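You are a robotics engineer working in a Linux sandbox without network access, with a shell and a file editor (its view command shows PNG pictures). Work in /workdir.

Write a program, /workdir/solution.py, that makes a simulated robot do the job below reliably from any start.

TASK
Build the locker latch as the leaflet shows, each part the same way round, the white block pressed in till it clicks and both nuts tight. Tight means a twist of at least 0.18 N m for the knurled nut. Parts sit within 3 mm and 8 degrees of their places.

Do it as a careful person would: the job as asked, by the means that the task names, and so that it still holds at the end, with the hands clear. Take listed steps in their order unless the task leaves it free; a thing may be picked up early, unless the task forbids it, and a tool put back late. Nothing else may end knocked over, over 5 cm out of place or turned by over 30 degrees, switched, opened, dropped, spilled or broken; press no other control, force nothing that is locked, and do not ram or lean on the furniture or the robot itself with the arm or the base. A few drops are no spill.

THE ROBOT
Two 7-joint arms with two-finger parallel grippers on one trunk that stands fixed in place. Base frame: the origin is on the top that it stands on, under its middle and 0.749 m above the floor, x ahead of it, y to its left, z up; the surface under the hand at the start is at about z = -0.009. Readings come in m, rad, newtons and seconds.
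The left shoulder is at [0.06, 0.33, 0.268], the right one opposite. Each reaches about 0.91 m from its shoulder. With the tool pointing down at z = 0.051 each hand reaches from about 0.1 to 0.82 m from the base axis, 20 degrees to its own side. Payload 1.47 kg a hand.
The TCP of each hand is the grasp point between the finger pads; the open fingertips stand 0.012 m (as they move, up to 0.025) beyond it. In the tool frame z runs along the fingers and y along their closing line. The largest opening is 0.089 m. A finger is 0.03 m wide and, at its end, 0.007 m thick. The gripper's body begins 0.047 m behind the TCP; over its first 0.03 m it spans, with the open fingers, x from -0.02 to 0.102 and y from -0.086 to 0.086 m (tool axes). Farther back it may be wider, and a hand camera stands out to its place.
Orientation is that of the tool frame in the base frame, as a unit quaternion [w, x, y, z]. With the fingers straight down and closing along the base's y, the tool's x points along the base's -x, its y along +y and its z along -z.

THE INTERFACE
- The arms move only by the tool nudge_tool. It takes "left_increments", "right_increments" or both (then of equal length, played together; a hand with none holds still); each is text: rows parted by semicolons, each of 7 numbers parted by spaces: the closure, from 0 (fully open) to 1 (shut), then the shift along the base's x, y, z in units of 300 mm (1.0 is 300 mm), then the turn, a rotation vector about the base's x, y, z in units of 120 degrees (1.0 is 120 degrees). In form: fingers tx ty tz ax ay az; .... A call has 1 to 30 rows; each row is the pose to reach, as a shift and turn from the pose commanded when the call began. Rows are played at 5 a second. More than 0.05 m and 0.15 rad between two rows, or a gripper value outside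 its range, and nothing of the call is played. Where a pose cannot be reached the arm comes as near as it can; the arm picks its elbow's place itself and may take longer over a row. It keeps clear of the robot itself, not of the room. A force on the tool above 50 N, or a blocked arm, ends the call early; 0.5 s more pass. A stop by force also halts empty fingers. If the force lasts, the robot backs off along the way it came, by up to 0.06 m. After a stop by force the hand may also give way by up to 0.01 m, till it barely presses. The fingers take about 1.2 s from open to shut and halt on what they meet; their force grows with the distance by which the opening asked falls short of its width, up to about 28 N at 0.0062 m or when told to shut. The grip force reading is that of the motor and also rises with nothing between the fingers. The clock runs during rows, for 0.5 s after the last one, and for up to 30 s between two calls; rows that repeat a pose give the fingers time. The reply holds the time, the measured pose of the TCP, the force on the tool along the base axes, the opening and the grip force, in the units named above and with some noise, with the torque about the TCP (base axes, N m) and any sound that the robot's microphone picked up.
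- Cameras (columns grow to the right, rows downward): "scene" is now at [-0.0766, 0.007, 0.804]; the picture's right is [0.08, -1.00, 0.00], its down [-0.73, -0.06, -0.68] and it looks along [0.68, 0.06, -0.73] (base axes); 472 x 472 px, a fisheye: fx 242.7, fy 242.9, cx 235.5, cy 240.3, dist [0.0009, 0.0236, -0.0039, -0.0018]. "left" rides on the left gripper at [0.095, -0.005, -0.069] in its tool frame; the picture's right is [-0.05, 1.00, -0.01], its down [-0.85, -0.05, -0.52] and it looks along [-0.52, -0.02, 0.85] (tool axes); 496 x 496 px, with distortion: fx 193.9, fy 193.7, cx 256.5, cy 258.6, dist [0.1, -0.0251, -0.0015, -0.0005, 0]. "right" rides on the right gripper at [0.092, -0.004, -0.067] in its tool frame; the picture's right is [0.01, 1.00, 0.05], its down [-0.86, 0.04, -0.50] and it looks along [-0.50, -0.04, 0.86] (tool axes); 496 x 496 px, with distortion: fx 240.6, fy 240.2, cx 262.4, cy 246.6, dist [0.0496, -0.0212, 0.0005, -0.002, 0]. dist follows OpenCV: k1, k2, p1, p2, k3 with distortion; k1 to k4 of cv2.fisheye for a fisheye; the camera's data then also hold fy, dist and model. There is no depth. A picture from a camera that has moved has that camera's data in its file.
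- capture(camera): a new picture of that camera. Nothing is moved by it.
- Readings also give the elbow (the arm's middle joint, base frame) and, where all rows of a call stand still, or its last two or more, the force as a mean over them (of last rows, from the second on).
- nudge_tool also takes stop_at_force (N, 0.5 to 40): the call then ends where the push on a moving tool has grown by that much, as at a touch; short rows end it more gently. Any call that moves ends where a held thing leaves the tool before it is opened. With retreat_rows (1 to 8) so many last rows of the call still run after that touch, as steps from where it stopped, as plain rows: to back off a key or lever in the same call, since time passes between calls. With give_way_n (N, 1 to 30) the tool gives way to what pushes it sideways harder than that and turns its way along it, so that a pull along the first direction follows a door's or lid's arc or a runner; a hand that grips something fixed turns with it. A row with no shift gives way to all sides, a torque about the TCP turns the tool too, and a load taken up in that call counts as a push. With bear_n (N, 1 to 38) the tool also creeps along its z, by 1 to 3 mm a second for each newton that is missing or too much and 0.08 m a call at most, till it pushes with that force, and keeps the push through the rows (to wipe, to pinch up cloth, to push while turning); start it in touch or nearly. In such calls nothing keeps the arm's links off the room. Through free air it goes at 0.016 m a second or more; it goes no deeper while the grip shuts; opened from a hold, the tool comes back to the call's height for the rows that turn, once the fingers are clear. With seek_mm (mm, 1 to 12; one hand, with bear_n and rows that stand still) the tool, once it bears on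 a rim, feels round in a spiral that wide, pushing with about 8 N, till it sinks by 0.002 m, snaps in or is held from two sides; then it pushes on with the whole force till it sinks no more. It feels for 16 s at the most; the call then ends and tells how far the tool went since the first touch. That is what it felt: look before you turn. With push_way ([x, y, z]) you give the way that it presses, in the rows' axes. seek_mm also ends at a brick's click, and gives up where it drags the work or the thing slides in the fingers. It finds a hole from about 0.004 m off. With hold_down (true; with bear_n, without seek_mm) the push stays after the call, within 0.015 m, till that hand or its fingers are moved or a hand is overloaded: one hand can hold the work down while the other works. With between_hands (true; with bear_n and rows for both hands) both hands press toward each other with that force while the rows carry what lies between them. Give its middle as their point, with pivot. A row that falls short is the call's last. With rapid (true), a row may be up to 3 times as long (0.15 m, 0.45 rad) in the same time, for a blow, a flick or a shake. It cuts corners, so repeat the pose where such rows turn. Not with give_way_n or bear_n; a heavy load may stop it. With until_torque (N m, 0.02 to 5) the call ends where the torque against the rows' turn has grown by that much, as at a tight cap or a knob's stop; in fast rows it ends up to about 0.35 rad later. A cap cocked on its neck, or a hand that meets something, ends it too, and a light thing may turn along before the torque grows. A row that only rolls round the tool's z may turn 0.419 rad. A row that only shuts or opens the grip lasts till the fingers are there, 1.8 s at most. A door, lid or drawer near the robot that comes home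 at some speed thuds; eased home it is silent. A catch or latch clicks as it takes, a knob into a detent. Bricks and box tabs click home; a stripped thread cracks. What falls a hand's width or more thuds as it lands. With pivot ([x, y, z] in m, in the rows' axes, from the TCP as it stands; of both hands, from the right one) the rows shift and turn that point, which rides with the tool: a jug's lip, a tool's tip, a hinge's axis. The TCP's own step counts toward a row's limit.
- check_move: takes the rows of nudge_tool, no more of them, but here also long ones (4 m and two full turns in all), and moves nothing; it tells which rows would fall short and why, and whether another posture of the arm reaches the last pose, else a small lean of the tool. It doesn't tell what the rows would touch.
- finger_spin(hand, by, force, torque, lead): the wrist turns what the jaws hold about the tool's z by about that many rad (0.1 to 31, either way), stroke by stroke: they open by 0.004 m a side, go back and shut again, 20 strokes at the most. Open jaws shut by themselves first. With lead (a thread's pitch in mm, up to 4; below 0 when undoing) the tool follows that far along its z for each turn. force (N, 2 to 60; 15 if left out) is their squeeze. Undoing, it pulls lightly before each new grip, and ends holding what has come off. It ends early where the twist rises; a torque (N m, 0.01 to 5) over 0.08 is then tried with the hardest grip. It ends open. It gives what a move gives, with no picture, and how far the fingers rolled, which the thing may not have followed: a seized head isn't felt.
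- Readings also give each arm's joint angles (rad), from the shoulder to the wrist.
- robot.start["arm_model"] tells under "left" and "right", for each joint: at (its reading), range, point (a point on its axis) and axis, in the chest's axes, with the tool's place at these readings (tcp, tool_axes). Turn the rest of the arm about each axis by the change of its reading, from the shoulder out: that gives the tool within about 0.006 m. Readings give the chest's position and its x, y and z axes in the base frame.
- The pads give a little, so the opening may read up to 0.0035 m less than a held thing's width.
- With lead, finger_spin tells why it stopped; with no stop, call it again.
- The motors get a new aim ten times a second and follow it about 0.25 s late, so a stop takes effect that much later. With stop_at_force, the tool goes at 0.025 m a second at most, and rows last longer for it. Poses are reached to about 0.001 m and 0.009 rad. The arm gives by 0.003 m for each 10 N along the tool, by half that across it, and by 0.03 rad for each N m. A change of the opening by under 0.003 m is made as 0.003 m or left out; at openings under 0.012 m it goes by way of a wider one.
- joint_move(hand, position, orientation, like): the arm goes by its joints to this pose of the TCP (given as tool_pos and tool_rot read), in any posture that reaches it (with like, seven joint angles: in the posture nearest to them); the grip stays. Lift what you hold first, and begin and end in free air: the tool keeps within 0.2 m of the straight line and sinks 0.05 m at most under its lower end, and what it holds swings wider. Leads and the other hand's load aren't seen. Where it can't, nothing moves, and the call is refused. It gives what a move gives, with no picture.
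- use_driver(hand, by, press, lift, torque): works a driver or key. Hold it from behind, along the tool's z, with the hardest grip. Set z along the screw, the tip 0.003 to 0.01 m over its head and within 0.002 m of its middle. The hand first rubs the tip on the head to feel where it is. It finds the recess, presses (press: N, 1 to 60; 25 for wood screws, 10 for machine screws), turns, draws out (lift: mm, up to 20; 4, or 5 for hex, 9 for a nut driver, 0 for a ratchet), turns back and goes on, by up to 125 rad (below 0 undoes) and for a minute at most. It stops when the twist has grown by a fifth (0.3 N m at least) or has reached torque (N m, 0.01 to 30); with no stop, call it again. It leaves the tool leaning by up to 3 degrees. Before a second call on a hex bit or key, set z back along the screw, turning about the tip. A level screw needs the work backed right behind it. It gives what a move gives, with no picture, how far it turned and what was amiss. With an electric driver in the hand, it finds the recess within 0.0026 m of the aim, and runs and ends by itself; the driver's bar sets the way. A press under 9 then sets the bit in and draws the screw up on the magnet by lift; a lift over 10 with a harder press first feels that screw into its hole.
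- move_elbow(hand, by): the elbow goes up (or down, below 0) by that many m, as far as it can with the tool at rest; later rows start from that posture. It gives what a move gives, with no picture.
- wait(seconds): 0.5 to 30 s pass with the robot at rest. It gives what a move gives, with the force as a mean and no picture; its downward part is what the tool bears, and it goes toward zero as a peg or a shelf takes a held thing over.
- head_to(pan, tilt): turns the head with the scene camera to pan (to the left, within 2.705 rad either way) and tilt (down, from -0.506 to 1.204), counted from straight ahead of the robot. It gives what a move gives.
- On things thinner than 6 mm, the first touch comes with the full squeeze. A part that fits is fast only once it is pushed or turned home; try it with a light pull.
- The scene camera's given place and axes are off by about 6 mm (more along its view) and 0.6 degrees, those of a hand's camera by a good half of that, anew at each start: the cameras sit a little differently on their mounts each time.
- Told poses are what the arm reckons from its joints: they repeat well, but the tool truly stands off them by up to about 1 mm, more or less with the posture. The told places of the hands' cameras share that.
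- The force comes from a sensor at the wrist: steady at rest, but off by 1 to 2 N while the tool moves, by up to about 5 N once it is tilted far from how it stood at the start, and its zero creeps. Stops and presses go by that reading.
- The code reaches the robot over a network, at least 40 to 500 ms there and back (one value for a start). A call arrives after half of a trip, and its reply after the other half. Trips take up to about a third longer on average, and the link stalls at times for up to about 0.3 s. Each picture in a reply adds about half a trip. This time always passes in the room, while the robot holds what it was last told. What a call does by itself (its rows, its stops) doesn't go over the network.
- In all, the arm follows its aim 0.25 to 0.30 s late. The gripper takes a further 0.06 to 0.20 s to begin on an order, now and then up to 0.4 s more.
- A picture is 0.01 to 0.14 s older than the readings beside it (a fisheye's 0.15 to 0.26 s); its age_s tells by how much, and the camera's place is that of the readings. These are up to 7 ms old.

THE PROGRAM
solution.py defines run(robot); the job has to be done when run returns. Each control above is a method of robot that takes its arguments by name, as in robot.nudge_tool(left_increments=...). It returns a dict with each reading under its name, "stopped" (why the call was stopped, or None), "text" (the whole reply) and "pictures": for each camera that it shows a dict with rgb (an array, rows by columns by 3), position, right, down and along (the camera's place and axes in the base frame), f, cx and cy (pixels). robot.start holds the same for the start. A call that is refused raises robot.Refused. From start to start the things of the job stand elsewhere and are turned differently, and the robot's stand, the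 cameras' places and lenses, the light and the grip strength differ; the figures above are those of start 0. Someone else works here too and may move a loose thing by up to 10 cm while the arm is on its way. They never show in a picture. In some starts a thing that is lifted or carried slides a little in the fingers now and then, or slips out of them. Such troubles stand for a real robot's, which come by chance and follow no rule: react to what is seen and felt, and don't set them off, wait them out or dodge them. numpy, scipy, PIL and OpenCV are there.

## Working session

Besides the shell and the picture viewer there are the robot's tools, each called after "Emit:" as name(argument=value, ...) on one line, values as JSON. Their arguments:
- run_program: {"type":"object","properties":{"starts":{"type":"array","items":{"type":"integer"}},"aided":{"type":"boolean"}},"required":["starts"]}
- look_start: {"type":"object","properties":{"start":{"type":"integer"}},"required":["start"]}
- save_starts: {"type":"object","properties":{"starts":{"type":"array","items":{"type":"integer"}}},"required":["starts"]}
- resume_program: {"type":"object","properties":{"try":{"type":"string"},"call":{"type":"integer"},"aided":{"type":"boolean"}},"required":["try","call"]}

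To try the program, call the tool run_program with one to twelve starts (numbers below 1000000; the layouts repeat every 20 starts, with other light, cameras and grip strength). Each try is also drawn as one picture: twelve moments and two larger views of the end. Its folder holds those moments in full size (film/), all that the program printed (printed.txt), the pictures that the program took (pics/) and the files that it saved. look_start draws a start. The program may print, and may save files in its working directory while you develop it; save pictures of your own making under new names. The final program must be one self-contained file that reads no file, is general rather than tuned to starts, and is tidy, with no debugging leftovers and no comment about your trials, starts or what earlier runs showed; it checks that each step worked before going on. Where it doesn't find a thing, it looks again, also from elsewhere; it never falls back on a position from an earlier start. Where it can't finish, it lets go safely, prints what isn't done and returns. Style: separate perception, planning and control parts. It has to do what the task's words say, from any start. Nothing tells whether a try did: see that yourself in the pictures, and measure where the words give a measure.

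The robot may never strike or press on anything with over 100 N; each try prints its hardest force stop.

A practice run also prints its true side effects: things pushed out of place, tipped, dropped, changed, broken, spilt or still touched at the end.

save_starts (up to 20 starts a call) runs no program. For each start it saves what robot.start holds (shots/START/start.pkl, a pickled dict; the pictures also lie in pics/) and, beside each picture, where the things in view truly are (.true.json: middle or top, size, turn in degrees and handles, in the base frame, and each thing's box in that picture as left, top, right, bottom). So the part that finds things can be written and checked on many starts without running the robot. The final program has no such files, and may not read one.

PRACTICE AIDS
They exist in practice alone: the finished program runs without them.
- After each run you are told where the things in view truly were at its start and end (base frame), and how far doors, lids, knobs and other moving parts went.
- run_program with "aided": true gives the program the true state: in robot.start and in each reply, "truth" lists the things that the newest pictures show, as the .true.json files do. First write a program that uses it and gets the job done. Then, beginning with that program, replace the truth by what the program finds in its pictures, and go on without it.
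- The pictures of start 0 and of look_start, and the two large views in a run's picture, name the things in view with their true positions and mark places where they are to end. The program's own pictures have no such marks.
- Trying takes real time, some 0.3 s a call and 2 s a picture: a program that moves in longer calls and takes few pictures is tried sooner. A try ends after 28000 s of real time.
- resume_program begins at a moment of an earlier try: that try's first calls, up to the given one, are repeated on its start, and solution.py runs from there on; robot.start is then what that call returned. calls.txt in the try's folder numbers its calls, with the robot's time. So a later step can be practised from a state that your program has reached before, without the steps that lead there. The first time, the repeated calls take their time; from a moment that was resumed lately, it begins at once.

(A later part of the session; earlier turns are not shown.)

```bash
cd /workdir && wc -l src/*.py dev/*.py && cat src/a_head.py src/b_solids.py
```

```text
   129 src/a_head.py
   175 src/b_solids.py
   244 src/c_kit.py
   231 src/d_camera.py
    91 src/e1_search.py
   183 src/e2_colour.py
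   209 src/f_scene.py
   181 src/g_arm.py
   198 src/h_grips.py
   147 src/i_control.py
    41 dev/ba.py
    43 dev/base0.py
    37 dev/base1.py
     7 dev/build.py
    31 dev/collect.py
    17 dev/devhead.py
    75 dev/env.py
    23 dev/ex1.py
    56 dev/ex2.py
    41 dev/ex3.py
    19 dev/ex4.py
    16 dev/ex5.py
    61 dev/fitmodels.py
    25 dev/fitparts.py
    20 dev/kin0.py
    12 dev/mont.py
    13 dev/t_cal.py
    14 dev/t_ev.py
    29 dev/t_find.py
    17 dev/t_map.py
    25 dev/t_plan.py
    18 dev/t_truth.py
    23 dev/viewtools.py
  2451 total
"""Builds the locker latch from its kit.

The file has four parts: the shapes of the kit, perception (cameras, fitting
shapes to pictures, finding things), planning (arm kinematics, free space,
grips) and control (arm moves, handling skills, the job itself).
"""
import itertools
from dataclasses import dataclass, field
from functools import cached_property, lru_cache

import cv2
import numpy as np
from scipy import ndimage
from scipy.spatial import ConvexHull
from scipy.spatial.distance import cdist
from scipy.spatial.transform import Rotation

MM = 0.001
DEG = np.pi / 180
UP = np.array([0.0, 0.0, 1.0])
HANDS = ("left", "right")


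# =============================================================================
# Geometry
# =============================================================================

def norm(v):
    return float(np.linalg.norm(v))


def unit(v):
    v = np.asarray(v, float)
    return v / np.maximum(np.linalg.norm(v, axis=-1, keepdims=True), 1e-12)


def wrap(angle):
    return (angle + np.pi) % (2 * np.pi) - np.pi


def turn(vector):
    """The rotation matrix of a rotation vector."""
    return cv2.Rodrigues(np.array(vector, float))[0]


def turn_z(angle):
    return turn([0, 0, angle])


def turn_vector(rot):
    return Rotation.from_matrix(rot).as_rotvec()


def turn_onto(a, b):
    """The least rotation that takes direction a to direction b."""
    axis, cos = np.cross(a, b), np.dot(a, b)
    if norm(axis) < 1e-9:
        side = unit(np.cross(a, np.eye(3)[np.argmin(np.abs(a))]))
        return np.eye(3) if cos > 0 else turn(side * np.pi)
    return turn(unit(axis) * np.arctan2(norm(axis), cos))


def angle_between(a, b):
    return float(np.arccos(np.clip(np.dot(unit(a), unit(b)), -1, 1)))


def flat(angle):
    """The level unit vector at this bearing."""
    return np.array([np.cos(angle), np.sin(angle), 0.0])


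def bearing(v):
    return float(np.arctan2(v[1], v[0]))


class Pose:
    """A rigid placement: pose(points) maps local points to the outer frame."""

    def __init__(self, rot=None, pos=None):
        self.rot = np.eye(3) if rot is None else np.array(rot, float)
        self.pos = np.zeros(3) if pos is None else np.array(pos, float)

    def __call__(self, points):
        return np.asarray(points, float) @ self.rot.T + self.pos

    def __matmul__(self, other):
        return Pose(self.rot @ other.rot, self(other.pos))

    def inv(self):
        return Pose(self.rot.T, -self.rot.T @ self.pos)

    def local(self, points):
        return (np.asarray(points, float) - self.pos) @ self.rot

    def shifted(self, by):
        return Pose(self.rot, self.pos + by)

    def raised(self, by):
        return self.shifted(UP * by)

    def stepped(self, step):
        """Shifted by step[:3] and turned about its own origin by step[3:6]."""
        return Pose(turn(step[3:6]) @ self.rot, self.pos + step[:3])

    def step_to(self, other):
        return np.r_[other.pos - self.pos, turn_vector(other.rot @ self.rot.T)]

    @property
    def yaw(self):
        return bearing(self.rot[:, 0])


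def level_pose(position, yaw):
    return Pose(turn_z(yaw), position)


def tool_axes(heading, tilt=0.0):
    """A tool pointing down with its camera toward `heading`; a tilt raises the camera."""
    return turn_z(heading) @ turn([0, -tilt, 0]) @ np.diag([1.0, -1.0, -1.0])


def heading_of(tool):
    return bearing(tool.rot[:, 1]) + np.pi / 2


def grid(half_x, half_y, step):
    """Level points round zero, as an array of rows (y) by columns (x)."""
    xs, ys = (np.arange(-round(h / step), round(h / step) + 1) * step for h in (half_x, half_y))
    return np.concatenate(np.meshgrid(xs, ys, [0.0]), axis=-1)


# =============================================================================
# Shapes
# =============================================================================

class Solid:
    """A convex piece of one material, given by its corners in millimetres."""

    def __init__(self, material, corners):
        self.material = material
        self.corners = np.array(corners, float) * MM
        self.hull = ConvexHull(self.corners)
        equations = self.hull.equations
        first = (equations[:, :3] @ equations[:, :3].T > 1 - 1e-9).argmax(axis=1)
        self.planes = equations[np.unique(first)]
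        self.face_of = first

    def edges(self):
        """Yields each edge as its two ends and the normals on its two sides."""
        hull = self.hull
        for i, neighbours in enumerate(hull.neighbors):
            for k, j in enumerate(neighbours):
                if j > i and self.face_of[i] != self.face_of[j]:
                    a, b = self.corners[np.delete(hull.simplices[i], k)]
                    yield a, b, hull.equations[i, :3], hull.equations[j, :3]

    def depth(self, points):
        """How far points lie inside; below zero outside."""
        return -(points @ self.planes[:, :3].T + self.planes[:, 3]).max(axis=1)


def spans(*ranges):
    """Ranges as pairs; a single number stands for plus and minus it."""
    return np.array([(-r, r) if np.isscalar(r) else r for r in ranges], float)


def box(material, x, y, z):
    return Solid(material, list(itertools.product(*spans(x, y, z))))


def tiers(material, *layers):
    """The hull of rectangles given as (x range, y range, z)."""
    return Solid(material, [(a, b, z) for x, y, z in layers
                            for a, b in itertools.product(*spans(x, y))])


def prism(material, outline, z):
    return Solid(material, [(x, y, h) for x, y in outline for h in z])


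def lathe(material, profile, at=(0, 0, 0), axis=2, sides=20):
    """A turned piece from (radius, place along the axis) pairs."""
    angles = np.arange(sides) * 2 * np.pi / sides
    swell = 3 / (1 + 2 * np.cos(np.pi / sides))
    corners = [(r * swell * np.cos(a), r * swell * np.sin(a), h)
               for r, h in profile for a in angles]
    return Solid(material, np.roll(corners, axis - 2, axis=1) + at)


def rod(material, radius, span, at=(0, 0, 0), axis=2):
    return lathe(material, [(radius, h) for h in span], at, axis)


class Shape:
    """A union of solids, with sample points along its edges."""

    def __init__(self, solids, spacing=1.2 * MM):
        self.solids, self.spacing = solids, spacing
        self.materials = np.array([s.material for s in solids])
        self.corners = np.vstack([s.corners for s in solids])
        self.planes = np.vstack([s.planes for s in solids]).astype(np.float32)
        self.first_plane = np.cumsum([0] + [len(s.planes) for s in solids[:-1]])
        low, high = self.corners.min(axis=0), self.corners.max(axis=0)
        self.middle, self.size = (low + high) / 2, high - low
        self.radius = np.linalg.norm(self.corners - self.middle, axis=1).max()
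        samples = np.vstack([self._edge_samples(i) for i in range(len(solids))])
        self.points, self.tangents, self.side_a, self.side_b = np.split(samples[:, :12], 4, axis=1)
        self.lengths, self.owner = samples[:, 12], samples[:, 13].astype(int)
        self.sharp = (self.side_a * self.side_b).sum(axis=1) < np.cos(25 * DEG)
        touching = np.array([s.depth(self.points) > -0.15 * MM for s in solids])
        unlike = self.materials[:, None] != self.materials[self.owner]
        self.border = (touching & unlike).any(axis=0)

    def _edge_samples(self, index):
        solid, rows = self.solids[index], []
        for a, b, side_a, side_b in solid.edges():
            count = max(1, round(norm(b - a) / self.spacing))
            shared = np.r_[unit(b - a), side_a, side_b, norm(b - a) / count, index]
            places = a + np.outer((np.arange(count) + 0.5) / count, b - a)
            rows.append(np.c_[places, np.tile(shared, (count, 1))])
        rows = np.vstack(rows)
        for other in self.solids:
            if other is not solid:
                slack = -0.01 * MM if other.material == solid.material else 0.01 * MM
                rows = rows[other.depth(rows[:, :3]) < slack]
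        return rows

    def scaled(self, scale):
        return Shape([Solid(s.material, s.corners * scale / MM) for s in self.solids], self.spacing)

    def cast(self, origins, rays, shrink=0.0):
        """For each ray, how far along it the shape begins (or inf) and with which solid."""
        normals = self.planes[:, :3].T
        rate = rays.astype(np.float32) @ normals
        rate[rate == 0] = 1e-12
        reach = -(origins @ normals + self.planes[:, 3] + shrink).astype(np.float32) / rate
        entering = rate < 0
        enter = np.maximum.reduceat(np.where(entering, reach, -np.inf), self.first_plane, axis=1)
        leave = np.minimum.reduceat(np.where(entering, np.inf, reach), self.first_plane, axis=1)
        enter[(enter > leave) | (leave < 0)] = np.inf
        return enter.min(axis=1), enter.argmin(axis=1)

    def visible_edges(self, eye):
        """The edge samples that show from this point, and which of them are mere creases."""
        rays = self.points - eye
        front_a = (rays * self.side_a).sum(axis=1) < 0
        front_b = (rays * self.side_b).sum(axis=1) < 0
        shown = np.flatnonzero((front_a != front_b) | (front_a & self.sharp))
        shown = shown[self.cast(eye, rays[shown], 0.02 * MM)[0] > 1]
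        return shown, (front_a & front_b & ~self.border)[shown]

    def distances(self, points, limit):
        """How far points lie outside, at least; no more than the limit."""
        result = np.full(len(points), float(limit))
        near = (np.abs(points - self.middle) < self.size / 2 + limit).all(axis=1)
        if near.any():
            beyond = self.planes[:, :3] @ points[near].T.astype(np.float32) + self.planes[:, 3:]
            nearest = np.maximum.reduceat(beyond, self.first_plane).min(axis=0)
            result[near] = np.minimum(nearest, limit)
        return result


@dataclass(eq=False)
class Body:
    """A shape at a place. The hands keep the margin away from it."""
    shape: Shape
    pose: Pose
    margin: float = 0.0

    @property
    def middle(self):
        return self.pose(self.shape.middle)

    @property
    def corners(self):
        return self.pose(self.shape.corners)

    def hulls(self):
        """For each solid, points that span it."""
        return [self.pose(np.vstack([solid.corners, self.shape.points[self.shape.owner == i]]))
                for i, solid in enumerate(self.shape.solids)]

    def distances(self, points, limit):
        return self.shape.distances(self.pose.local(points), limit + self.margin) - self.margin

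    def gap(self, other, limit):
        """The room between two bodies beyond their margins; no more than the limit."""
        reach = limit + self.margin + other.margin
        for a, b in ((self, other), (other, self)):
            outside = np.abs(a.pose.local(b.middle) - a.shape.middle) - a.shape.size / 2
            if norm(np.maximum(outside, 0)) > b.shape.radius + reach:
                return limit
        return min(a.shape.distances((a.pose.inv() @ b.pose)(b.shape.points), reach).min()
                   for a, b in ((self, other), (other, self))) - reach + limit

    def hides(self, eye, points):
        """Which points it covers when seen from the eye."""
        start = self.pose.local(eye)
        rays = self.pose.local(points) - start
        aside = np.linalg.norm(np.cross(unit(rays), self.shape.middle - start), axis=1)
        hidden = aside < self.shape.radius + MM
        if hidden.any():
            hidden[hidden] = self.shape.cast(start, rays[hidden], -0.7 * MM)[0] < 1
        return hidden
```

```bash
cd /workdir && cat src/c_kit.py
```

```text
# =============================================================================
# The kit, in millimetres at its nominal size; its true size is measured later
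# =============================================================================

USUAL_SCALE = 0.96
FLOOR = 4
SKIN = 0.05
ROUND = 24
PIVOTS = ((-2, 0), (-36, -28))
STUDS = ((-76, 46), (76, -46))


def frame(material, x, y, half_x, half_y, wall, z):
    """Four walls round a rectangle."""
    wide, deep = half_x + wall, half_y + wall
    return [solid for s in (1, -1) for solid in (
        box(material, (x - wide, x + wide), (y + s * half_y, y + s * deep), z),
        box(material, (x + s * half_x, x + s * wide), (y - deep, y + deep), z))]


def pin(material, place, radius, top):
    return lathe(material, [(radius, FLOOR), (radius, top - 1.5), (radius - 0.9, top)], (*place, 0))


def block(material, half_x, half_y, top):
    """A box with a lead-in round its foot."""
    return tiers(material, (half_x - 1.2, half_y - 1.2, 0), (half_x, half_y, 2), (half_x, half_y, top))


def bore(material, radius, top):
    return rod(material, radius, (-SKIN, top + SKIN))


CASE = Shape([
    *frame("black", -40, 24, 14.65, 8.65, 2.4, (FLOOR, 9)),
    *frame("black", 16, 40, 23.65, 12.65, 2.4, (FLOOR, 7.6)),
    *frame("black", 66, 40, 11.65, 7.15, 2.4, (FLOOR, 9)),
    *frame("black", 60, 2, 18.65, 10.65, 2.4, (FLOOR, 9)),
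    *frame("black", 22, -38, 6.65, 16.65, 2.4, (FLOOR, 9)),
    *frame("steel", 0, 0, 87.3, 57.3, 2.6, (FLOOR, 10)),
    *[pin("steel", place, 2.95, 26.5) for place in PIVOTS],
    *[pin("steel", place, 2.8, 41.3) for place in STUDS],
    pin("steel", (24, 0), 2.75, 17.6), pin("black", (-59, -28), 3.5, 17.6)], 2 * MM)
JIG = frame("wood", 0, 0, 91.2, 61.2, 7.4, (0, 8.3))
CASE_IN_JIG = Shape(CASE.solids + JIG, 2 * MM)
USUAL_CASE = CASE_IN_JIG.scaled(USUAL_SCALE)
BOARD = Shape([box("plain", 390, (-115, 185), (-12, 0))], 6 * MM)
FITTINGS = Shape([*JIG, *[box("wood", (x - 4, x + 4), (30, 130), (0, 8)) for x in (185, 285)],
                  *[rod("wood", 2.5, (0, 8), (x, -63, 0)) for x in (204, 256)]], 2 * MM)
SHEET = Shape([tiers("plain", (210, (0, 3), 5), (210, (149, 152), 263))], 6 * MM)
EASEL = Shape([tiers("plain", (210, (-3, 193), 0), (210, (149, 160), 266))], 6 * MM)
BASKET = Shape([box("any", 87, 146, (65, 65 + SKIN)), tiers("plain", (77, 136, 0), (87, 146, 65))], 6 * MM)
FULL_BASKET = Shape([tiers("plain", (77, 136, 0), (88, 147, 66), (50, 100, 115))], 6 * MM)
TABLE = Shape([box("plain", 1500, 1500, (-50, 0))], 1.0)
WALL = Shape([box("plain", 1500, (190, 900), (0, 1500))], 1.0)


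@dataclass(eq=False)
class Pinch:
    """Two opposite faces that the pads may close on.

    In its frame they lie at plus and minus half the width along y, and `half`
    gives their extent along x and z.
    """
    frame: Pose
    width: float
    half: np.ndarray
    cost: float = 0.0

    def scaled(self, scale):
        frame = Pose(self.frame.rot, self.frame.pos * scale)
        return Pinch(frame, self.width * scale, self.half * scale, self.cost)


def pinch(axis, x, y, z, cost=0.0, yaw=0.0):
    """A pinch on the two faces of a box that lie across this axis."""
    ranges = spans(x, y, z) * MM
    order = np.roll([0, 1, 2], 1 - "xyz".index(axis))
    half = np.ptp(ranges, axis=1)[order] / 2
    frame = Pose(turn_z(yaw * DEG)) @ Pose(np.eye(3)[:, order], ranges.mean(axis=1))
    return Pinch(frame, 2 * half[1], half[::2], cost)


@dataclass(eq=False)
class Kind:
    """A kind of part. When it is built in, its axes are those of the case.

    seats: where its origin goes, in the case's frame.
    entry: how far above its seat it first meets its pocket or pin.
    turns: how many turns about z leave it the same.
    rests: which of its directions may point up when it lies loose.
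    """
    name: str
    shape: Shape
    seats: np.ndarray
    entry: float
    turns: int
    rests: np.ndarray
    pinches: list

    def scaled(self, scale):
        return Kind(self.name, self.shape.scaled(scale), self.seats * scale, self.entry * scale,
                    self.turns, self.rests, [p.scaled(scale) for p in self.pinches])

    @cached_property
    def symmetries(self):
        """The rotations that leave it the same; a plain tube may also be turned over."""
        tube = self.turns == ROUND and len(self.shape.solids) == 2
        pivot = Pose(pos=self.shape.middle * UP)
        return [pivot @ Pose(turn_z(2 * np.pi * k / self.turns) @ turn([over * np.pi, 0, 0])) @ pivot.inv()
                for over in range(1 + tube) for k in range(self.turns)]

    def twins(self, pose):
        """The poses that look the same as this one."""
        return [pose @ symmetry for symmetry in self.symmetries]

    def nearest_twin(self, pose, like):
        return max(self.twins(pose), key=lambda twin: (twin.rot * like.rot).sum())

    def turn_between(self, pose, other):
        return norm(self.nearest_twin(pose, other).step_to(other)[3:])

    def unrolled(self, pose):
        """The same pose, but a round part is rolled so that its y axis is level."""
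        up = pose.rot[2]
        tipped = self.turns == ROUND and abs(up[2]) < 0.999
        return pose @ Pose(turn_z(bearing(up))) if tipped else pose

    def resting(self, up, yaw, place):
        """Its pose with this direction up, its middle over the place and its foot on it."""
        rot = turn_z(yaw) @ turn_onto(up, UP)
        offset = rot @ self.shape.middle
        offset[2] = (self.shape.corners @ rot[2]).min()
        return Pose(rot, place - offset)


def kind(name, solids, seats, entry, turns, rests, pinches):
    return Kind(name, Shape(solids), np.array(seats) * MM, entry * MM, turns,
                unit([UP, *rests]), pinches)


X, Y, Z = np.eye(3)
KIT = [
    kind("door sensor",
         [block("black", 14, 8, 16), box("red", (-8.8, -2.1), (-10.9, -7), (8.3, 13.5)),
          prism("white", [(-8.1, 1), (-2.8, 1), (-5.4, -7.7)], (10, 16 + SKIN))],
         [(-40, 24, FLOOR)], 5, 1, [-Z, -Y, X, -X, (0, 1, 0.3)],
         [pinch("x", 14, 8, (2, 16)), pinch("z", 13, 7, (0, 16)),
          pinch("y", (0, 14), 8, (2, 16), 1.0)]),
    kind("relay circuit",
         [box("blue", (-11.9, 8), 7.9, (2.7, 18.8)), box("green", 23, 12, (0, 2.7)),
          box("white", (14, 21), 7, (2.7, 9.3))],
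         [(16, 40, FLOOR)], 4, 1, [-Z, (0, 1, -0.25), (0, -1, -0.25)],
         [pinch("y", (-11, 7), 7.9, (4, 18.5)), pinch("x", (-11.9, 8), 7, (4, 18.5), 0.2),
          pinch("x", 23, 12, (0, 2.7), 1.5)]),
    kind("terminal block",
         [block("white", 11, 6.5, 19),
          *[box("slot", (x - 1.64, x + 1.64), 2.6, (15, 19 + SKIN)) for x in (-6.9, -2.3, 2.3, 6.9)]],
         [(66, 40, FLOOR)], 5, 2, [Y, X, -Z],
         [pinch("y", 11, 6.5, (2, 19)), pinch("x", 11, 6.5, (2, 19), 0.2)]),
    kind("door ejector",
         [block("orange", 6, 16, 15.9),
          lathe("chrome", [(3.4, -16), (3.4, -24.1), (1.8, -26.1)], (0, 0, 10.4), 1)],
         [(22, -38, FLOOR)], 5, 1, [X, -X, -Z, -Y],
         [pinch("x", 6, 16, (2, 15.9)), pinch("z", 5, 15, (0, 15.9))]),
    kind("solenoid",
         [tiers("yellow", (15, 9.6, 7.3), (15, 9.6, 18.2), (13.5, 8.1, 19.7)),
          block("steel", 18, 9.9, 7.3), box("steel", (15.1, 18), 9.9, (2, 20)),
          box("steel", (-18, -15.1), 9.9, (2, 20)), rod("chrome", 3.15, (-27, -18), (0, 0, 11.1), 0)],
         [(60, 2, FLOOR)], 5, 1, [Y, -Y, -Z, -X],
         [pinch("y", 18, 9.9, (2, 19)), pinch("z", 18, 9, (0, 20))]),
    kind("brass bush",
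         [rod("brass", 9, (0, 3)), lathe("brass", [(6, 3), (6, 17.4), (5, 19)]), bore("hole", 3.26, 19)],
         [(*place, FLOOR) for place in PIVOTS], 22.6, ROUND, [(1, 0, -0.21), -Z],
         [pinch("y", 1, 6, (4, 17.4)), pinch("y", 1, 9, (0, 3), 2.0)]),
    kind("latch pawl",
         [rod("blue", 11.5, (0, 12)), bore("plain", 6.36, 12),
          box("blue", (6, 31.9), (4.1, 8.9), (0, 12)), box("blue", (6, 31.9), (-8.9, -4.1), (0, 12)),
          prism("blue", [(-9.3, -5), (-13.8, -20.3), (-7, -21.2), (-1.8, -10)], (0, 12))],
         [(*PIVOTS[0], FLOOR + 3)], 16, 1, [-Z, (-0.08, -1, 0)],
         [pinch("y", (9, 31.9), 8.9, (0, 12)), pinch("z", (-11, 25), 8.9, (0, 12)),
          pinch("x", (-11.5, 32.7), (-8, -3), (0, 12), 2.0, yaw=-6.2)]),
    kind("latch claw",
         [rod("red", 13.5, (0, 12)), bore("plain", 6.36, 12),
          prism("red", [(-32.7, 5.05), (-27.9, 11.9), (-3, 11.9), (-9, 5.05)], (0, 12)),
          prism("red", [(-28.75, -5.05), (-23.9, -11.9), (-3, -11.9), (-9, -5.05)], (0, 12)),
          prism("red", [(10, 7.75), (21.9, 2.9), (21.9, -2.9), (10, -7.75)], (0, 12))],
         [(*PIVOTS[1], FLOOR + 3)], 16, 1, [-Z, (0.06, -1, 0), (0.07, 1, 0)],
         [pinch("y", (-23.9, -8), 11.9, (0, 12)), pinch("y", 1, 13.5, (0, 12), 1.5),
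          pinch("z", (-24, 13), 11.9, (0, 12)), pinch("x", (-32.7, 21.9), (0, 5), (0, 12), 2.0)]),
    kind("spacer",
         [rod("black", 7, (0, 23)), bore("hole", 4.2, 23)],
         [(*place, FLOOR) for place in STUDS], 37.6, ROUND, [X],
         [pinch("y", 1, 7, (0, 23))]),
    kind("latch cover",
         [box("glass", 90, 60, (0, 4.2)), box("black", 22, 7, (4.2, 22)),
          *[rod(material, radius, (3, 4.2 + k * SKIN), (*place, 0)) for place in STUDS
            for material, radius, k in (("slot", 8, 1), ("plain", 4.9, 2))]],
         [(0, 0, FLOOR + 23)], 14.6, 2, [],
         [pinch("y", 22, 7, (5, 22)), pinch("x", 22, 7, (5, 22), 1.0)]),
    kind("knurled nut",
         [rod("steel", 12.9, (0, 15)), bore("hole", 3.2, 15)],
         [(*place, FLOOR + 27.2) for place in STUDS], 10.4, ROUND, [X],
         [pinch("y", 1, 12.9, (0, 15))]),
]


def finger_reach(opening):
    """How far the fingertips stand beyond the TCP; the fingers swing on links."""
    return -0.0303 + np.sqrt(0.055 ** 2 - (opening / 2 - 0.0092) ** 2)


@lru_cache(maxsize=None)
def gripper_shape(opening_mm):
    half, tip = opening_mm / 2, finger_reach(opening_mm * MM) / MM
    knuckle = 64 + 0.27 * opening_mm
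    camera = tiers("plain", ((84, 110), 20, -62), ((50, 116), 22, -95), ((30, 70), 22, -150))
    wrist = box("plain", 48, 48, (-320, -175))
    solids = [camera, wrist, box("plain", (-55, -20), 22, (-125, -77)),
              tiers("plain", (21, 46, -46), (27, 54, -60), (38, 54, -110), (40, 45, -175))]
    for s in (1, -1):
        thin, thick = (s * half, s * (half + 7)), (s * half, s * (half + 13))
        solids += [
            tiers("plain", (13.3, thin, tip), (15, thin, tip - 1.7), (15, thin, tip - 14)),
            box("plain", 15, thick, (tip - 48, tip - 14)),
            tiers("plain", (17, (s * half, s * (half + 17)), tip - 38),
                  (17, (s * half * 0.6, s * (half + 34)), tip - 52),
                  (17, (s * 12, s * knuckle), -62), (12, (s * 12, s * knuckle), -85))]
    return Shape(solids, 2.5 * MM)


def gripper(tool, opening):
    return Body(gripper_shape(int(np.ceil(min(opening, 0.089) / MM))), tool)


BALL = unit([corner for corner in itertools.product((-1, 0, 1), repeat=3) if any(corner)])
MAST = Shape([rod("plain", 51, (-15, 55)),
              tiers("plain", ((-45, 42), 34, 55), ((-90, 61), 27, 80), ((-90, 61), 27, 108)),
              tiers("plain", ((-45, 6), 20, 108), ((-90, -30), 20, 700))], 8 * MM)
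ARM_FOOT = Shape([box("plain", 78, 78, (-15, 2)), rod("plain", 66, (0, 330))], 8 * MM)
ROBOT_STAND = [Body(MAST, Pose(), 5 * MM),
               *[Body(ARM_FOOT, Pose(pos=(0.06, side * 0.33, 0)), 3 * MM) for side in (1, -1)]]
```

```bash
cd /workdir && cat src/d_camera.py src/e1_search.py
```

```text
# =============================================================================
# Perception: cameras
# =============================================================================

def sample(image, pixels):
    """Bilinear samples of an image at an array of (column, row) places."""
    places = np.asarray(pixels, np.float32).reshape(-1, 2)
    count, width = len(places), 1024
    padded = np.zeros((count // width + 1, width, 2), np.float32)
    padded.reshape(-1, 2)[:count] = places
    values = cv2.remap(image, padded, None, cv2.INTER_LINEAR, borderMode=cv2.BORDER_REPLICATE)
    values = values.reshape((-1,) + image.shape[2:])[:count]
    return values.reshape(np.shape(pixels)[:-1] + image.shape[2:])


def log_colours(rgb):
    """Log brightness, red against green and yellow against blue.

    A shadow moves only the first; a colour cast adds a constant to each.
    """
    mix = np.array([[1 / 3, 1, 0.5], [1 / 3, -1, 0.5], [1 / 3, 0, -1]], np.float32)
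    return np.log(np.asarray(rgb, np.float32) + 12) @ mix


class View:
    """One picture with its camera.

    `mount` is the camera's true place in the frame of its told one. All views
    of a camera share it, so a better calibration reaches older pictures too.
    """

    def __init__(self, camera, picture, mount, robot_hulls):
        self.camera, self.materials = camera, None
        self.rgb = np.asarray(picture["rgb"], np.float32)
        self.focal = np.array([picture["f"], picture.get("fy", picture["f"])], float)
        self.centre = np.array([picture["cx"], picture["cy"]], float)
        self.fisheye = picture.get("model") == "fisheye"
        self.dist = np.array(picture.get("dist", np.zeros(5)), float)
        u, _, vt = np.linalg.svd(np.array([picture[k] for k in ("right", "down", "along")]).T)
        self.told = Pose(u @ vt, picture["position"])
        self.mount = mount
        self.robot_hulls, self.grains = robot_hulls, {}

    @property
    def pose(self):
        return self.told @ Pose().stepped(self.mount)

    @cached_property
    def colours(self):
        return log_colours(cv2.GaussianBlur(self.rgb, (0, 0), 0.7))

    def grain(self, blur):
        """The edges at this blur as double-angle vectors, each as long as the edge is sure."""
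        if blur not in self.grains:
            colours = log_colours(cv2.GaussianBlur(self.rgb, (0, 0), blur) + 12) * np.float32([1, 0.7, 0.8])
            gx, gy = (cv2.Sobel(colours, -1, *order, scale=blur / 8) for order in ((1, 0), (0, 1)))
            double = np.dstack([(gx * gx - gy * gy).sum(axis=2), (2 * gx * gy).sum(axis=2)])
            power = np.linalg.norm(double, axis=2)
            noise = 12 * np.median(power[self.clear > 0]) + 0.012 ** 2
            self.grains[blur] = double * (self.clear / (power + noise))[..., None]
        return self.grains[blur]

    def project(self, points):
        local = self.pose.local(points)
        if self.fisheye:
            radius = np.hypot(local[..., 0], local[..., 1]) + 1e-12
            angle = np.arctan2(radius, local[..., 2])
            bent = angle * np.polyval(np.r_[self.dist[3::-1], 1], np.minimum(angle, 1.4) ** 2)
            return local[..., :2] * (bent / radius)[..., None] * self.focal + self.centre
        k1, k2, p1, p2, k3 = self.dist
        ahead = np.maximum(local[..., 2], 1e-3)
        x, y = local[..., 0] / ahead, local[..., 1] / ahead
        r2 = x * x + y * y
        inside = r2 < 3.5
        r2 = np.minimum(r2, 3.5)
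        gain = 1 + r2 * (k1 + r2 * (k2 + r2 * k3))
        bent = np.stack([x * gain + inside * (2 * p1 * x * y + p2 * (r2 + 2 * x * x)),
                         y * gain + inside * (2 * p2 * x * y + p1 * (r2 + 2 * y * y))], axis=-1)
        return bent * self.focal + self.centre

    def rays(self, pixels):
        """Unit directions in the base frame through these pixels."""
        bent = ((np.asarray(pixels, float) - self.centre) / self.focal).reshape(-1, 1, 2)
        if self.fisheye:
            straight = cv2.fisheye.undistortPoints(bent, np.eye(3), self.dist[:4])
        else:
            straight = cv2.undistortPointsIter(bent, np.eye(3), self.dist, None, None,
                                               (cv2.TERM_CRITERIA_COUNT, 15, 0))
        local = np.c_[straight.reshape(-1, 2), np.ones(len(bent))]
        return unit(local @ self.pose.rot.T).reshape(np.shape(pixels)[:-1] + (3,))

    def on_level(self, pixels, height):
        """Where the rays through these pixels meet a level plane."""
        rays, eye = self.rays(pixels), self.pose.pos
        return eye + rays * (height - eye[2]) / np.minimum(rays[..., 2:], -1e-3)

    def sees(self, pixels):
        """Which pixels lie in the picture and aren't hidden by the robot."""
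        top = np.array(self.clear.shape[::-1]) - 1
        index = np.clip(np.rint(pixels), 0, top).astype(int)
        return self.clear[index[..., 1], index[..., 0]] > 0

    def colours_at(self, points):
        pixels = self.project(points)
        return sample(self.colours, pixels)[self.sees(pixels)]

    def outside(self, hulls):
        """A mask of the pixels that none of these convex hulls covers."""
        mask = np.ones(self.rgb.shape[:2], np.uint8)
        for points in hulls:
            points = points[self.pose.local(points)[:, 2] > 5 * MM]
            if len(points) > 2:
                pixels = np.clip(self.project(points), -3000, 3000)
                cv2.fillConvexPoly(mask, cv2.convexHull(np.rint(pixels).astype(np.int32)), 0)
        return cv2.erode(mask, np.ones((3, 3), np.uint8))

    @cached_property
    def clear(self):
        return np.pad(self.outside(self.robot_hulls)[3:-3, 3:-3], 3)

    def recalibrated(self):
        """Drops what was worked out with an earlier mount."""
        self.__dict__.pop("clear", None)
        self.grains.clear()

    def pixel_size(self, point):
        """The width that one pixel covers at this point."""
        ray = point - self.pose.pos
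        side = unit(np.cross(ray, self.pose.rot[:, 1])) * MM
        return MM / max(norm(self.project(point + side) - self.project(point)), 1e-6)


# =============================================================================
# Perception: fitting shapes to the edges in pictures
# =============================================================================

class EdgeMatch:
    """The visible edge samples of a placed shape, paired with edges in one view."""

    def __init__(self, view, shape, pose, reach, screens=()):
        eye = view.pose.pos
        index, crease = shape.visible_edges(pose.local(eye))
        world = pose(shape.points[index])
        pixels = view.project(world)
        along = view.project(world + shape.tangents[index] @ pose.rot.T * 0.1 * MM) - pixels
        normals = unit(along)[:, ::-1] * [1, -1]
        shown = view.sees(pixels + normals) & view.sees(pixels - normals)
        beside = cdist(pixels[crease], pixels[~crease]) < reach + 3
        beside &= np.abs(normals[crease] @ normals[~crease].T) > 0.85
        shown[crease] &= ~beside.any(axis=1)
        for screen in screens:
            shown &= ~screen.hides(eye, world)
        self.view, self.index = view, index[shown]
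        self.points, self.normals = shape.points[self.index], normals[shown]
        self.lengths = (shape.lengths[index] * np.linalg.norm(along, axis=1) / (0.1 * MM))[shown]
        self.offsets, self.strength = self._search(pixels[shown], unit(along[shown]), reach)
        self.targets = pixels[shown] + self.normals * self.offsets[:, None]
        self.weights = self.strength * np.minimum(self.lengths, 3) / 3

    def _search(self, pixels, along, reach):
        """The best edge across each sample: its offset and a strength from 0 to 1."""
        steps = np.arange(-np.ceil(reach) - 1.5, np.ceil(reach) + 1.6, 0.5)
        lines = pixels[:, None] + steps[:, None] * self.normals[:, None]
        rgb = sum(sample(self.view.rgb, lines + along[:, None] * k) for k in (-1.3, 0, 1.3)) / 3
        change = rgb[:, 3:-1] + rgb[:, 4:] - rgb[:, 1:-3] - rgb[:, :-4]
        mean = rgb.mean(axis=1, keepdims=True) + 25
        shade = (change * unit(mean)).sum(axis=2) ** 2
        slope = np.sqrt(shade + 3 * np.maximum((change ** 2).sum(axis=2) - shade, 0))
        slope /= np.linalg.norm(mean, axis=2)
        left, middle, right, steps = slope[:, :-2], slope[:, 1:-1], slope[:, 2:], steps[3:-3]
        peaks = middle * (middle >= left) * (middle > right)
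        best = (peaks * np.exp(-0.5 * (steps / (0.7 * reach)) ** 2)).argmax(axis=1)
        pick = np.arange(len(best)), best
        bend = np.minimum(left[pick] + right[pick] - 2 * middle[pick], -1e-6)
        fine = np.clip(0.25 * (left[pick] - right[pick]) / bend, -0.3, 0.3)
        contrast = np.maximum(peaks[pick] - 0.04, 0) ** 2
        return steps[best] + fine, contrast / (contrast + 0.06 ** 2)

    def misses(self, pose, scale=1.0):
        """How many pixels each sample lies off its edge with the shape at this pose."""
        pixels = self.view.project(pose(self.points * scale))
        return ((pixels - self.targets) * self.normals).sum(axis=1)

    def agreement(self):
        """For each sample, from 0 to 1, how surely an edge lies on it."""
        return self.strength * np.exp(-0.5 * (self.offsets / 0.8) ** 2)


def edge_support(views, shape, pose, screens=()):
    """The share of a shape's visible edges that lies on edges in the views, and their length in pixels."""
    matches = [EdgeMatch(view, shape, pose, 1.5, screens) for view in views]
    total = sum(m.lengths.sum() for m in matches)
    return float(sum(m.lengths @ m.agreement() for m in matches) / max(total, 1e-6)), total


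def robust_solve(misses, weights, start, spread, tolerance):
    """Gauss-Newton on weighted misses with outliers, each unknown held near zero by its spread."""
    free = np.flatnonzero(spread > 0)
    base = misses(start)
    probes = 1e-5 * np.eye(len(start))[free]
    slopes = np.stack([misses(start + p) - base for p in probes], axis=1) / 1e-5 * spread[free]
    step = np.zeros(len(free))
    for _ in range(5):
        trust = weights / (1 + ((base + slopes @ step) / tolerance) ** 2) ** 2
        system = slopes.T @ (slopes * trust[:, None]) + np.eye(len(free))
        step = -np.linalg.solve(system, slopes.T @ (trust * base) + start[free] / spread[free])
    result = start.copy()
    result[free] += step * spread[free]
    return result


def fit_pose(views, shape, pose, spread, reaches=(4, 2.5, 1.5), screens=(), axes=None):
    """The pose that puts a shape onto its edges in the views.

    `spread` says how far it may shift along and turn about the `axes`.
    """
    axes = np.eye(3) if axes is None else axes
    pivot = Pose(axes, pose(shape.middle))
    rest = pivot.inv() @ pose
    step, spread = np.zeros(6), np.asarray(spread, float)

    def placed(step):
        return pivot @ Pose().stepped(step) @ rest

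    for reach in reaches:
        matches = [EdgeMatch(v, shape, placed(step), reach, screens) for v in views]
        step = robust_solve(lambda s: np.concatenate([m.misses(placed(s)) for m in matches]),
                            np.concatenate([m.weights for m in matches]), step, spread, 0.6 * reach)
    return placed(step)


# =============================================================================
# Perception: searching pictures for things
# =============================================================================

def spot_case(view):
    """The rough pose of the case in an overview: dark pockets inside a wooden frame."""
    step = 2.5 * MM
    cells = grid(0.35, 0.5, step) + [0.38, 0, 0.01]
    pixels = view.project(cells)
    colours = sample(view.colours, pixels)
    detail = np.clip(colours - cv2.GaussianBlur(colours, (0, 0), 4), -0.15, 0.15)
    detail *= view.sees(pixels)[..., None]
    plan = grid(0.125, 0.125, step) / USUAL_SCALE
    distance, solid = CASE_IN_JIG.cast(plan.reshape(-1, 3) + UP, -UP[None])
    seen = np.where(np.isfinite(distance), CASE_IN_JIG.materials[solid], "").reshape(plan.shape[:2])
    best = -np.inf, None
    for yaw in range(0, 360, 3):
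        score = sum(cv2.filter2D(channel, -1, ndimage.rotate(np.float32(seen == material), -yaw,
                                                             reshape=False, order=1))
                    for material, channel in (("wood", detail[..., 2]), ("black", -detail[..., 0])))
        if score.max() > best[0]:
            best = score.max(), level_pose(cells.reshape(-1, 3)[score.argmax()] - 6 * MM * UP, yaw * DEG)
    return best[1]


def sweep_edges(view, shape, pose, shifts, step):
    """For each shift of a shape, how well its edges lie along the view's, from -1 to 1."""
    index, crease = shape.visible_edges(pose.local(view.pose.pos))
    index = index[~crease]
    index = index[::len(index) // 150 + 1]
    world = pose(shape.points[index])
    along = unit(view.project(world + shape.tangents[index] @ pose.rot.T * MM) - view.project(world))
    double = np.c_[along[:, 1] ** 2 - along[:, 0] ** 2, -2 * along[:, 0] * along[:, 1]]
    blur = 1 if step < 2.5 * view.pixel_size(pose(shape.middle)) else 2
    grain = sample(view.grain(blur), view.project(world + shifts[:, None]))
    return np.average((grain * double).sum(axis=2), axis=1, weights=shape.lengths[index])


def search_edges(views, shape, pose, half, yaws, step):
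    """The level shift and turn of a pose that puts a shape best on the edges in the views."""
    shifts = grid(*half, step).reshape(-1, 3) @ turn_z(pose.yaw).T
    best = -np.inf, pose
    for yaw in yaws:
        turned = Pose(turn_z(yaw) @ pose.rot, pose.pos)
        scores = sum(sweep_edges(view, shape, turned, shifts, step) for view in views)
        if scores.max() > best[0]:
            best = scores.max(), turned.shifted(shifts[scores.argmax()])
    return best[1]


def case_in_view(view, rough):
    """The case's pose as one view alone tells it, or None."""
    pose = search_edges([view], USUAL_CASE, rough, (0.03, 0.03), np.arange(-4, 5, 2) * DEG, 2.5 * MM)
    pose = fit_pose([view], USUAL_CASE, pose, [0.01] * 3 + [0.01, 0.01, 0.04], (8, 6, 4, 3, 2, 1.5))
    support = edge_support([view], USUAL_CASE, pose)[0]
    note("   case in view", pose.pos * 1000, pose.yaw / DEG, support)  # DEV
    return pose if support > 0.35 else None


def calibrate(sightings):
    """Finds the kit's scale and the case's pose, and sets the mounts of the cameras.

    Each sighting is a view with the case's pose in it. A view may stand a
    little off its told place, as the arms do.
    """
    views, poses = zip(*sightings)
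    mounts = list({id(view.mount): view.mount for view in views}.values())
    middle = level_pose(np.median([pose.pos for pose in poses], axis=0), poses[0].yaw)
    spread = np.r_[0.05, [0.02] * 3, 0, 0, 0.05, ([0.005] * 3 + [0.008] * 3) * len(mounts),
                   [0.12 * MM] * 3 * len(views)]

    def apply(unknowns):
        for mount, values in zip(mounts, unknowns[7:7 + 6 * len(mounts)].reshape(-1, 6)):
            mount[:] = values
        case = middle.stepped(unknowns[1:7])
        return [case.shifted(by) for by in unknowns[7 + 6 * len(mounts):].reshape(-1, 3)]

    unknowns, shape = np.zeros(len(spread)), USUAL_CASE
    for tolerances in ((30, 5, 1.5), (1.2,), (0.9,)):
        matches = [EdgeMatch(view, shape, pose, 2) for view, pose in zip(views, poses)]
        size = USUAL_SCALE + unknowns[0]
        for tolerance in tolerances:
            unknowns = robust_solve(
                lambda u: np.concatenate([match.misses(pose, (USUAL_SCALE + u[0]) / size)
                                          for match, pose in zip(matches, apply(u))]),
                np.concatenate([match.weights for match in matches]), unknowns, spread, tolerance)
        poses, shape = apply(unknowns), CASE_IN_JIG.scaled(USUAL_SCALE + unknowns[0])
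    note("calibrated", USUAL_SCALE + unknowns[0], np.ravel(mounts) * 1000, "jitter", unknowns[7 + 6 * len(mounts):].reshape(-1, 3).std(0) * 1000)  # DEV
    return USUAL_SCALE + unknowns[0], middle.stepped(unknowns[1:7])
```

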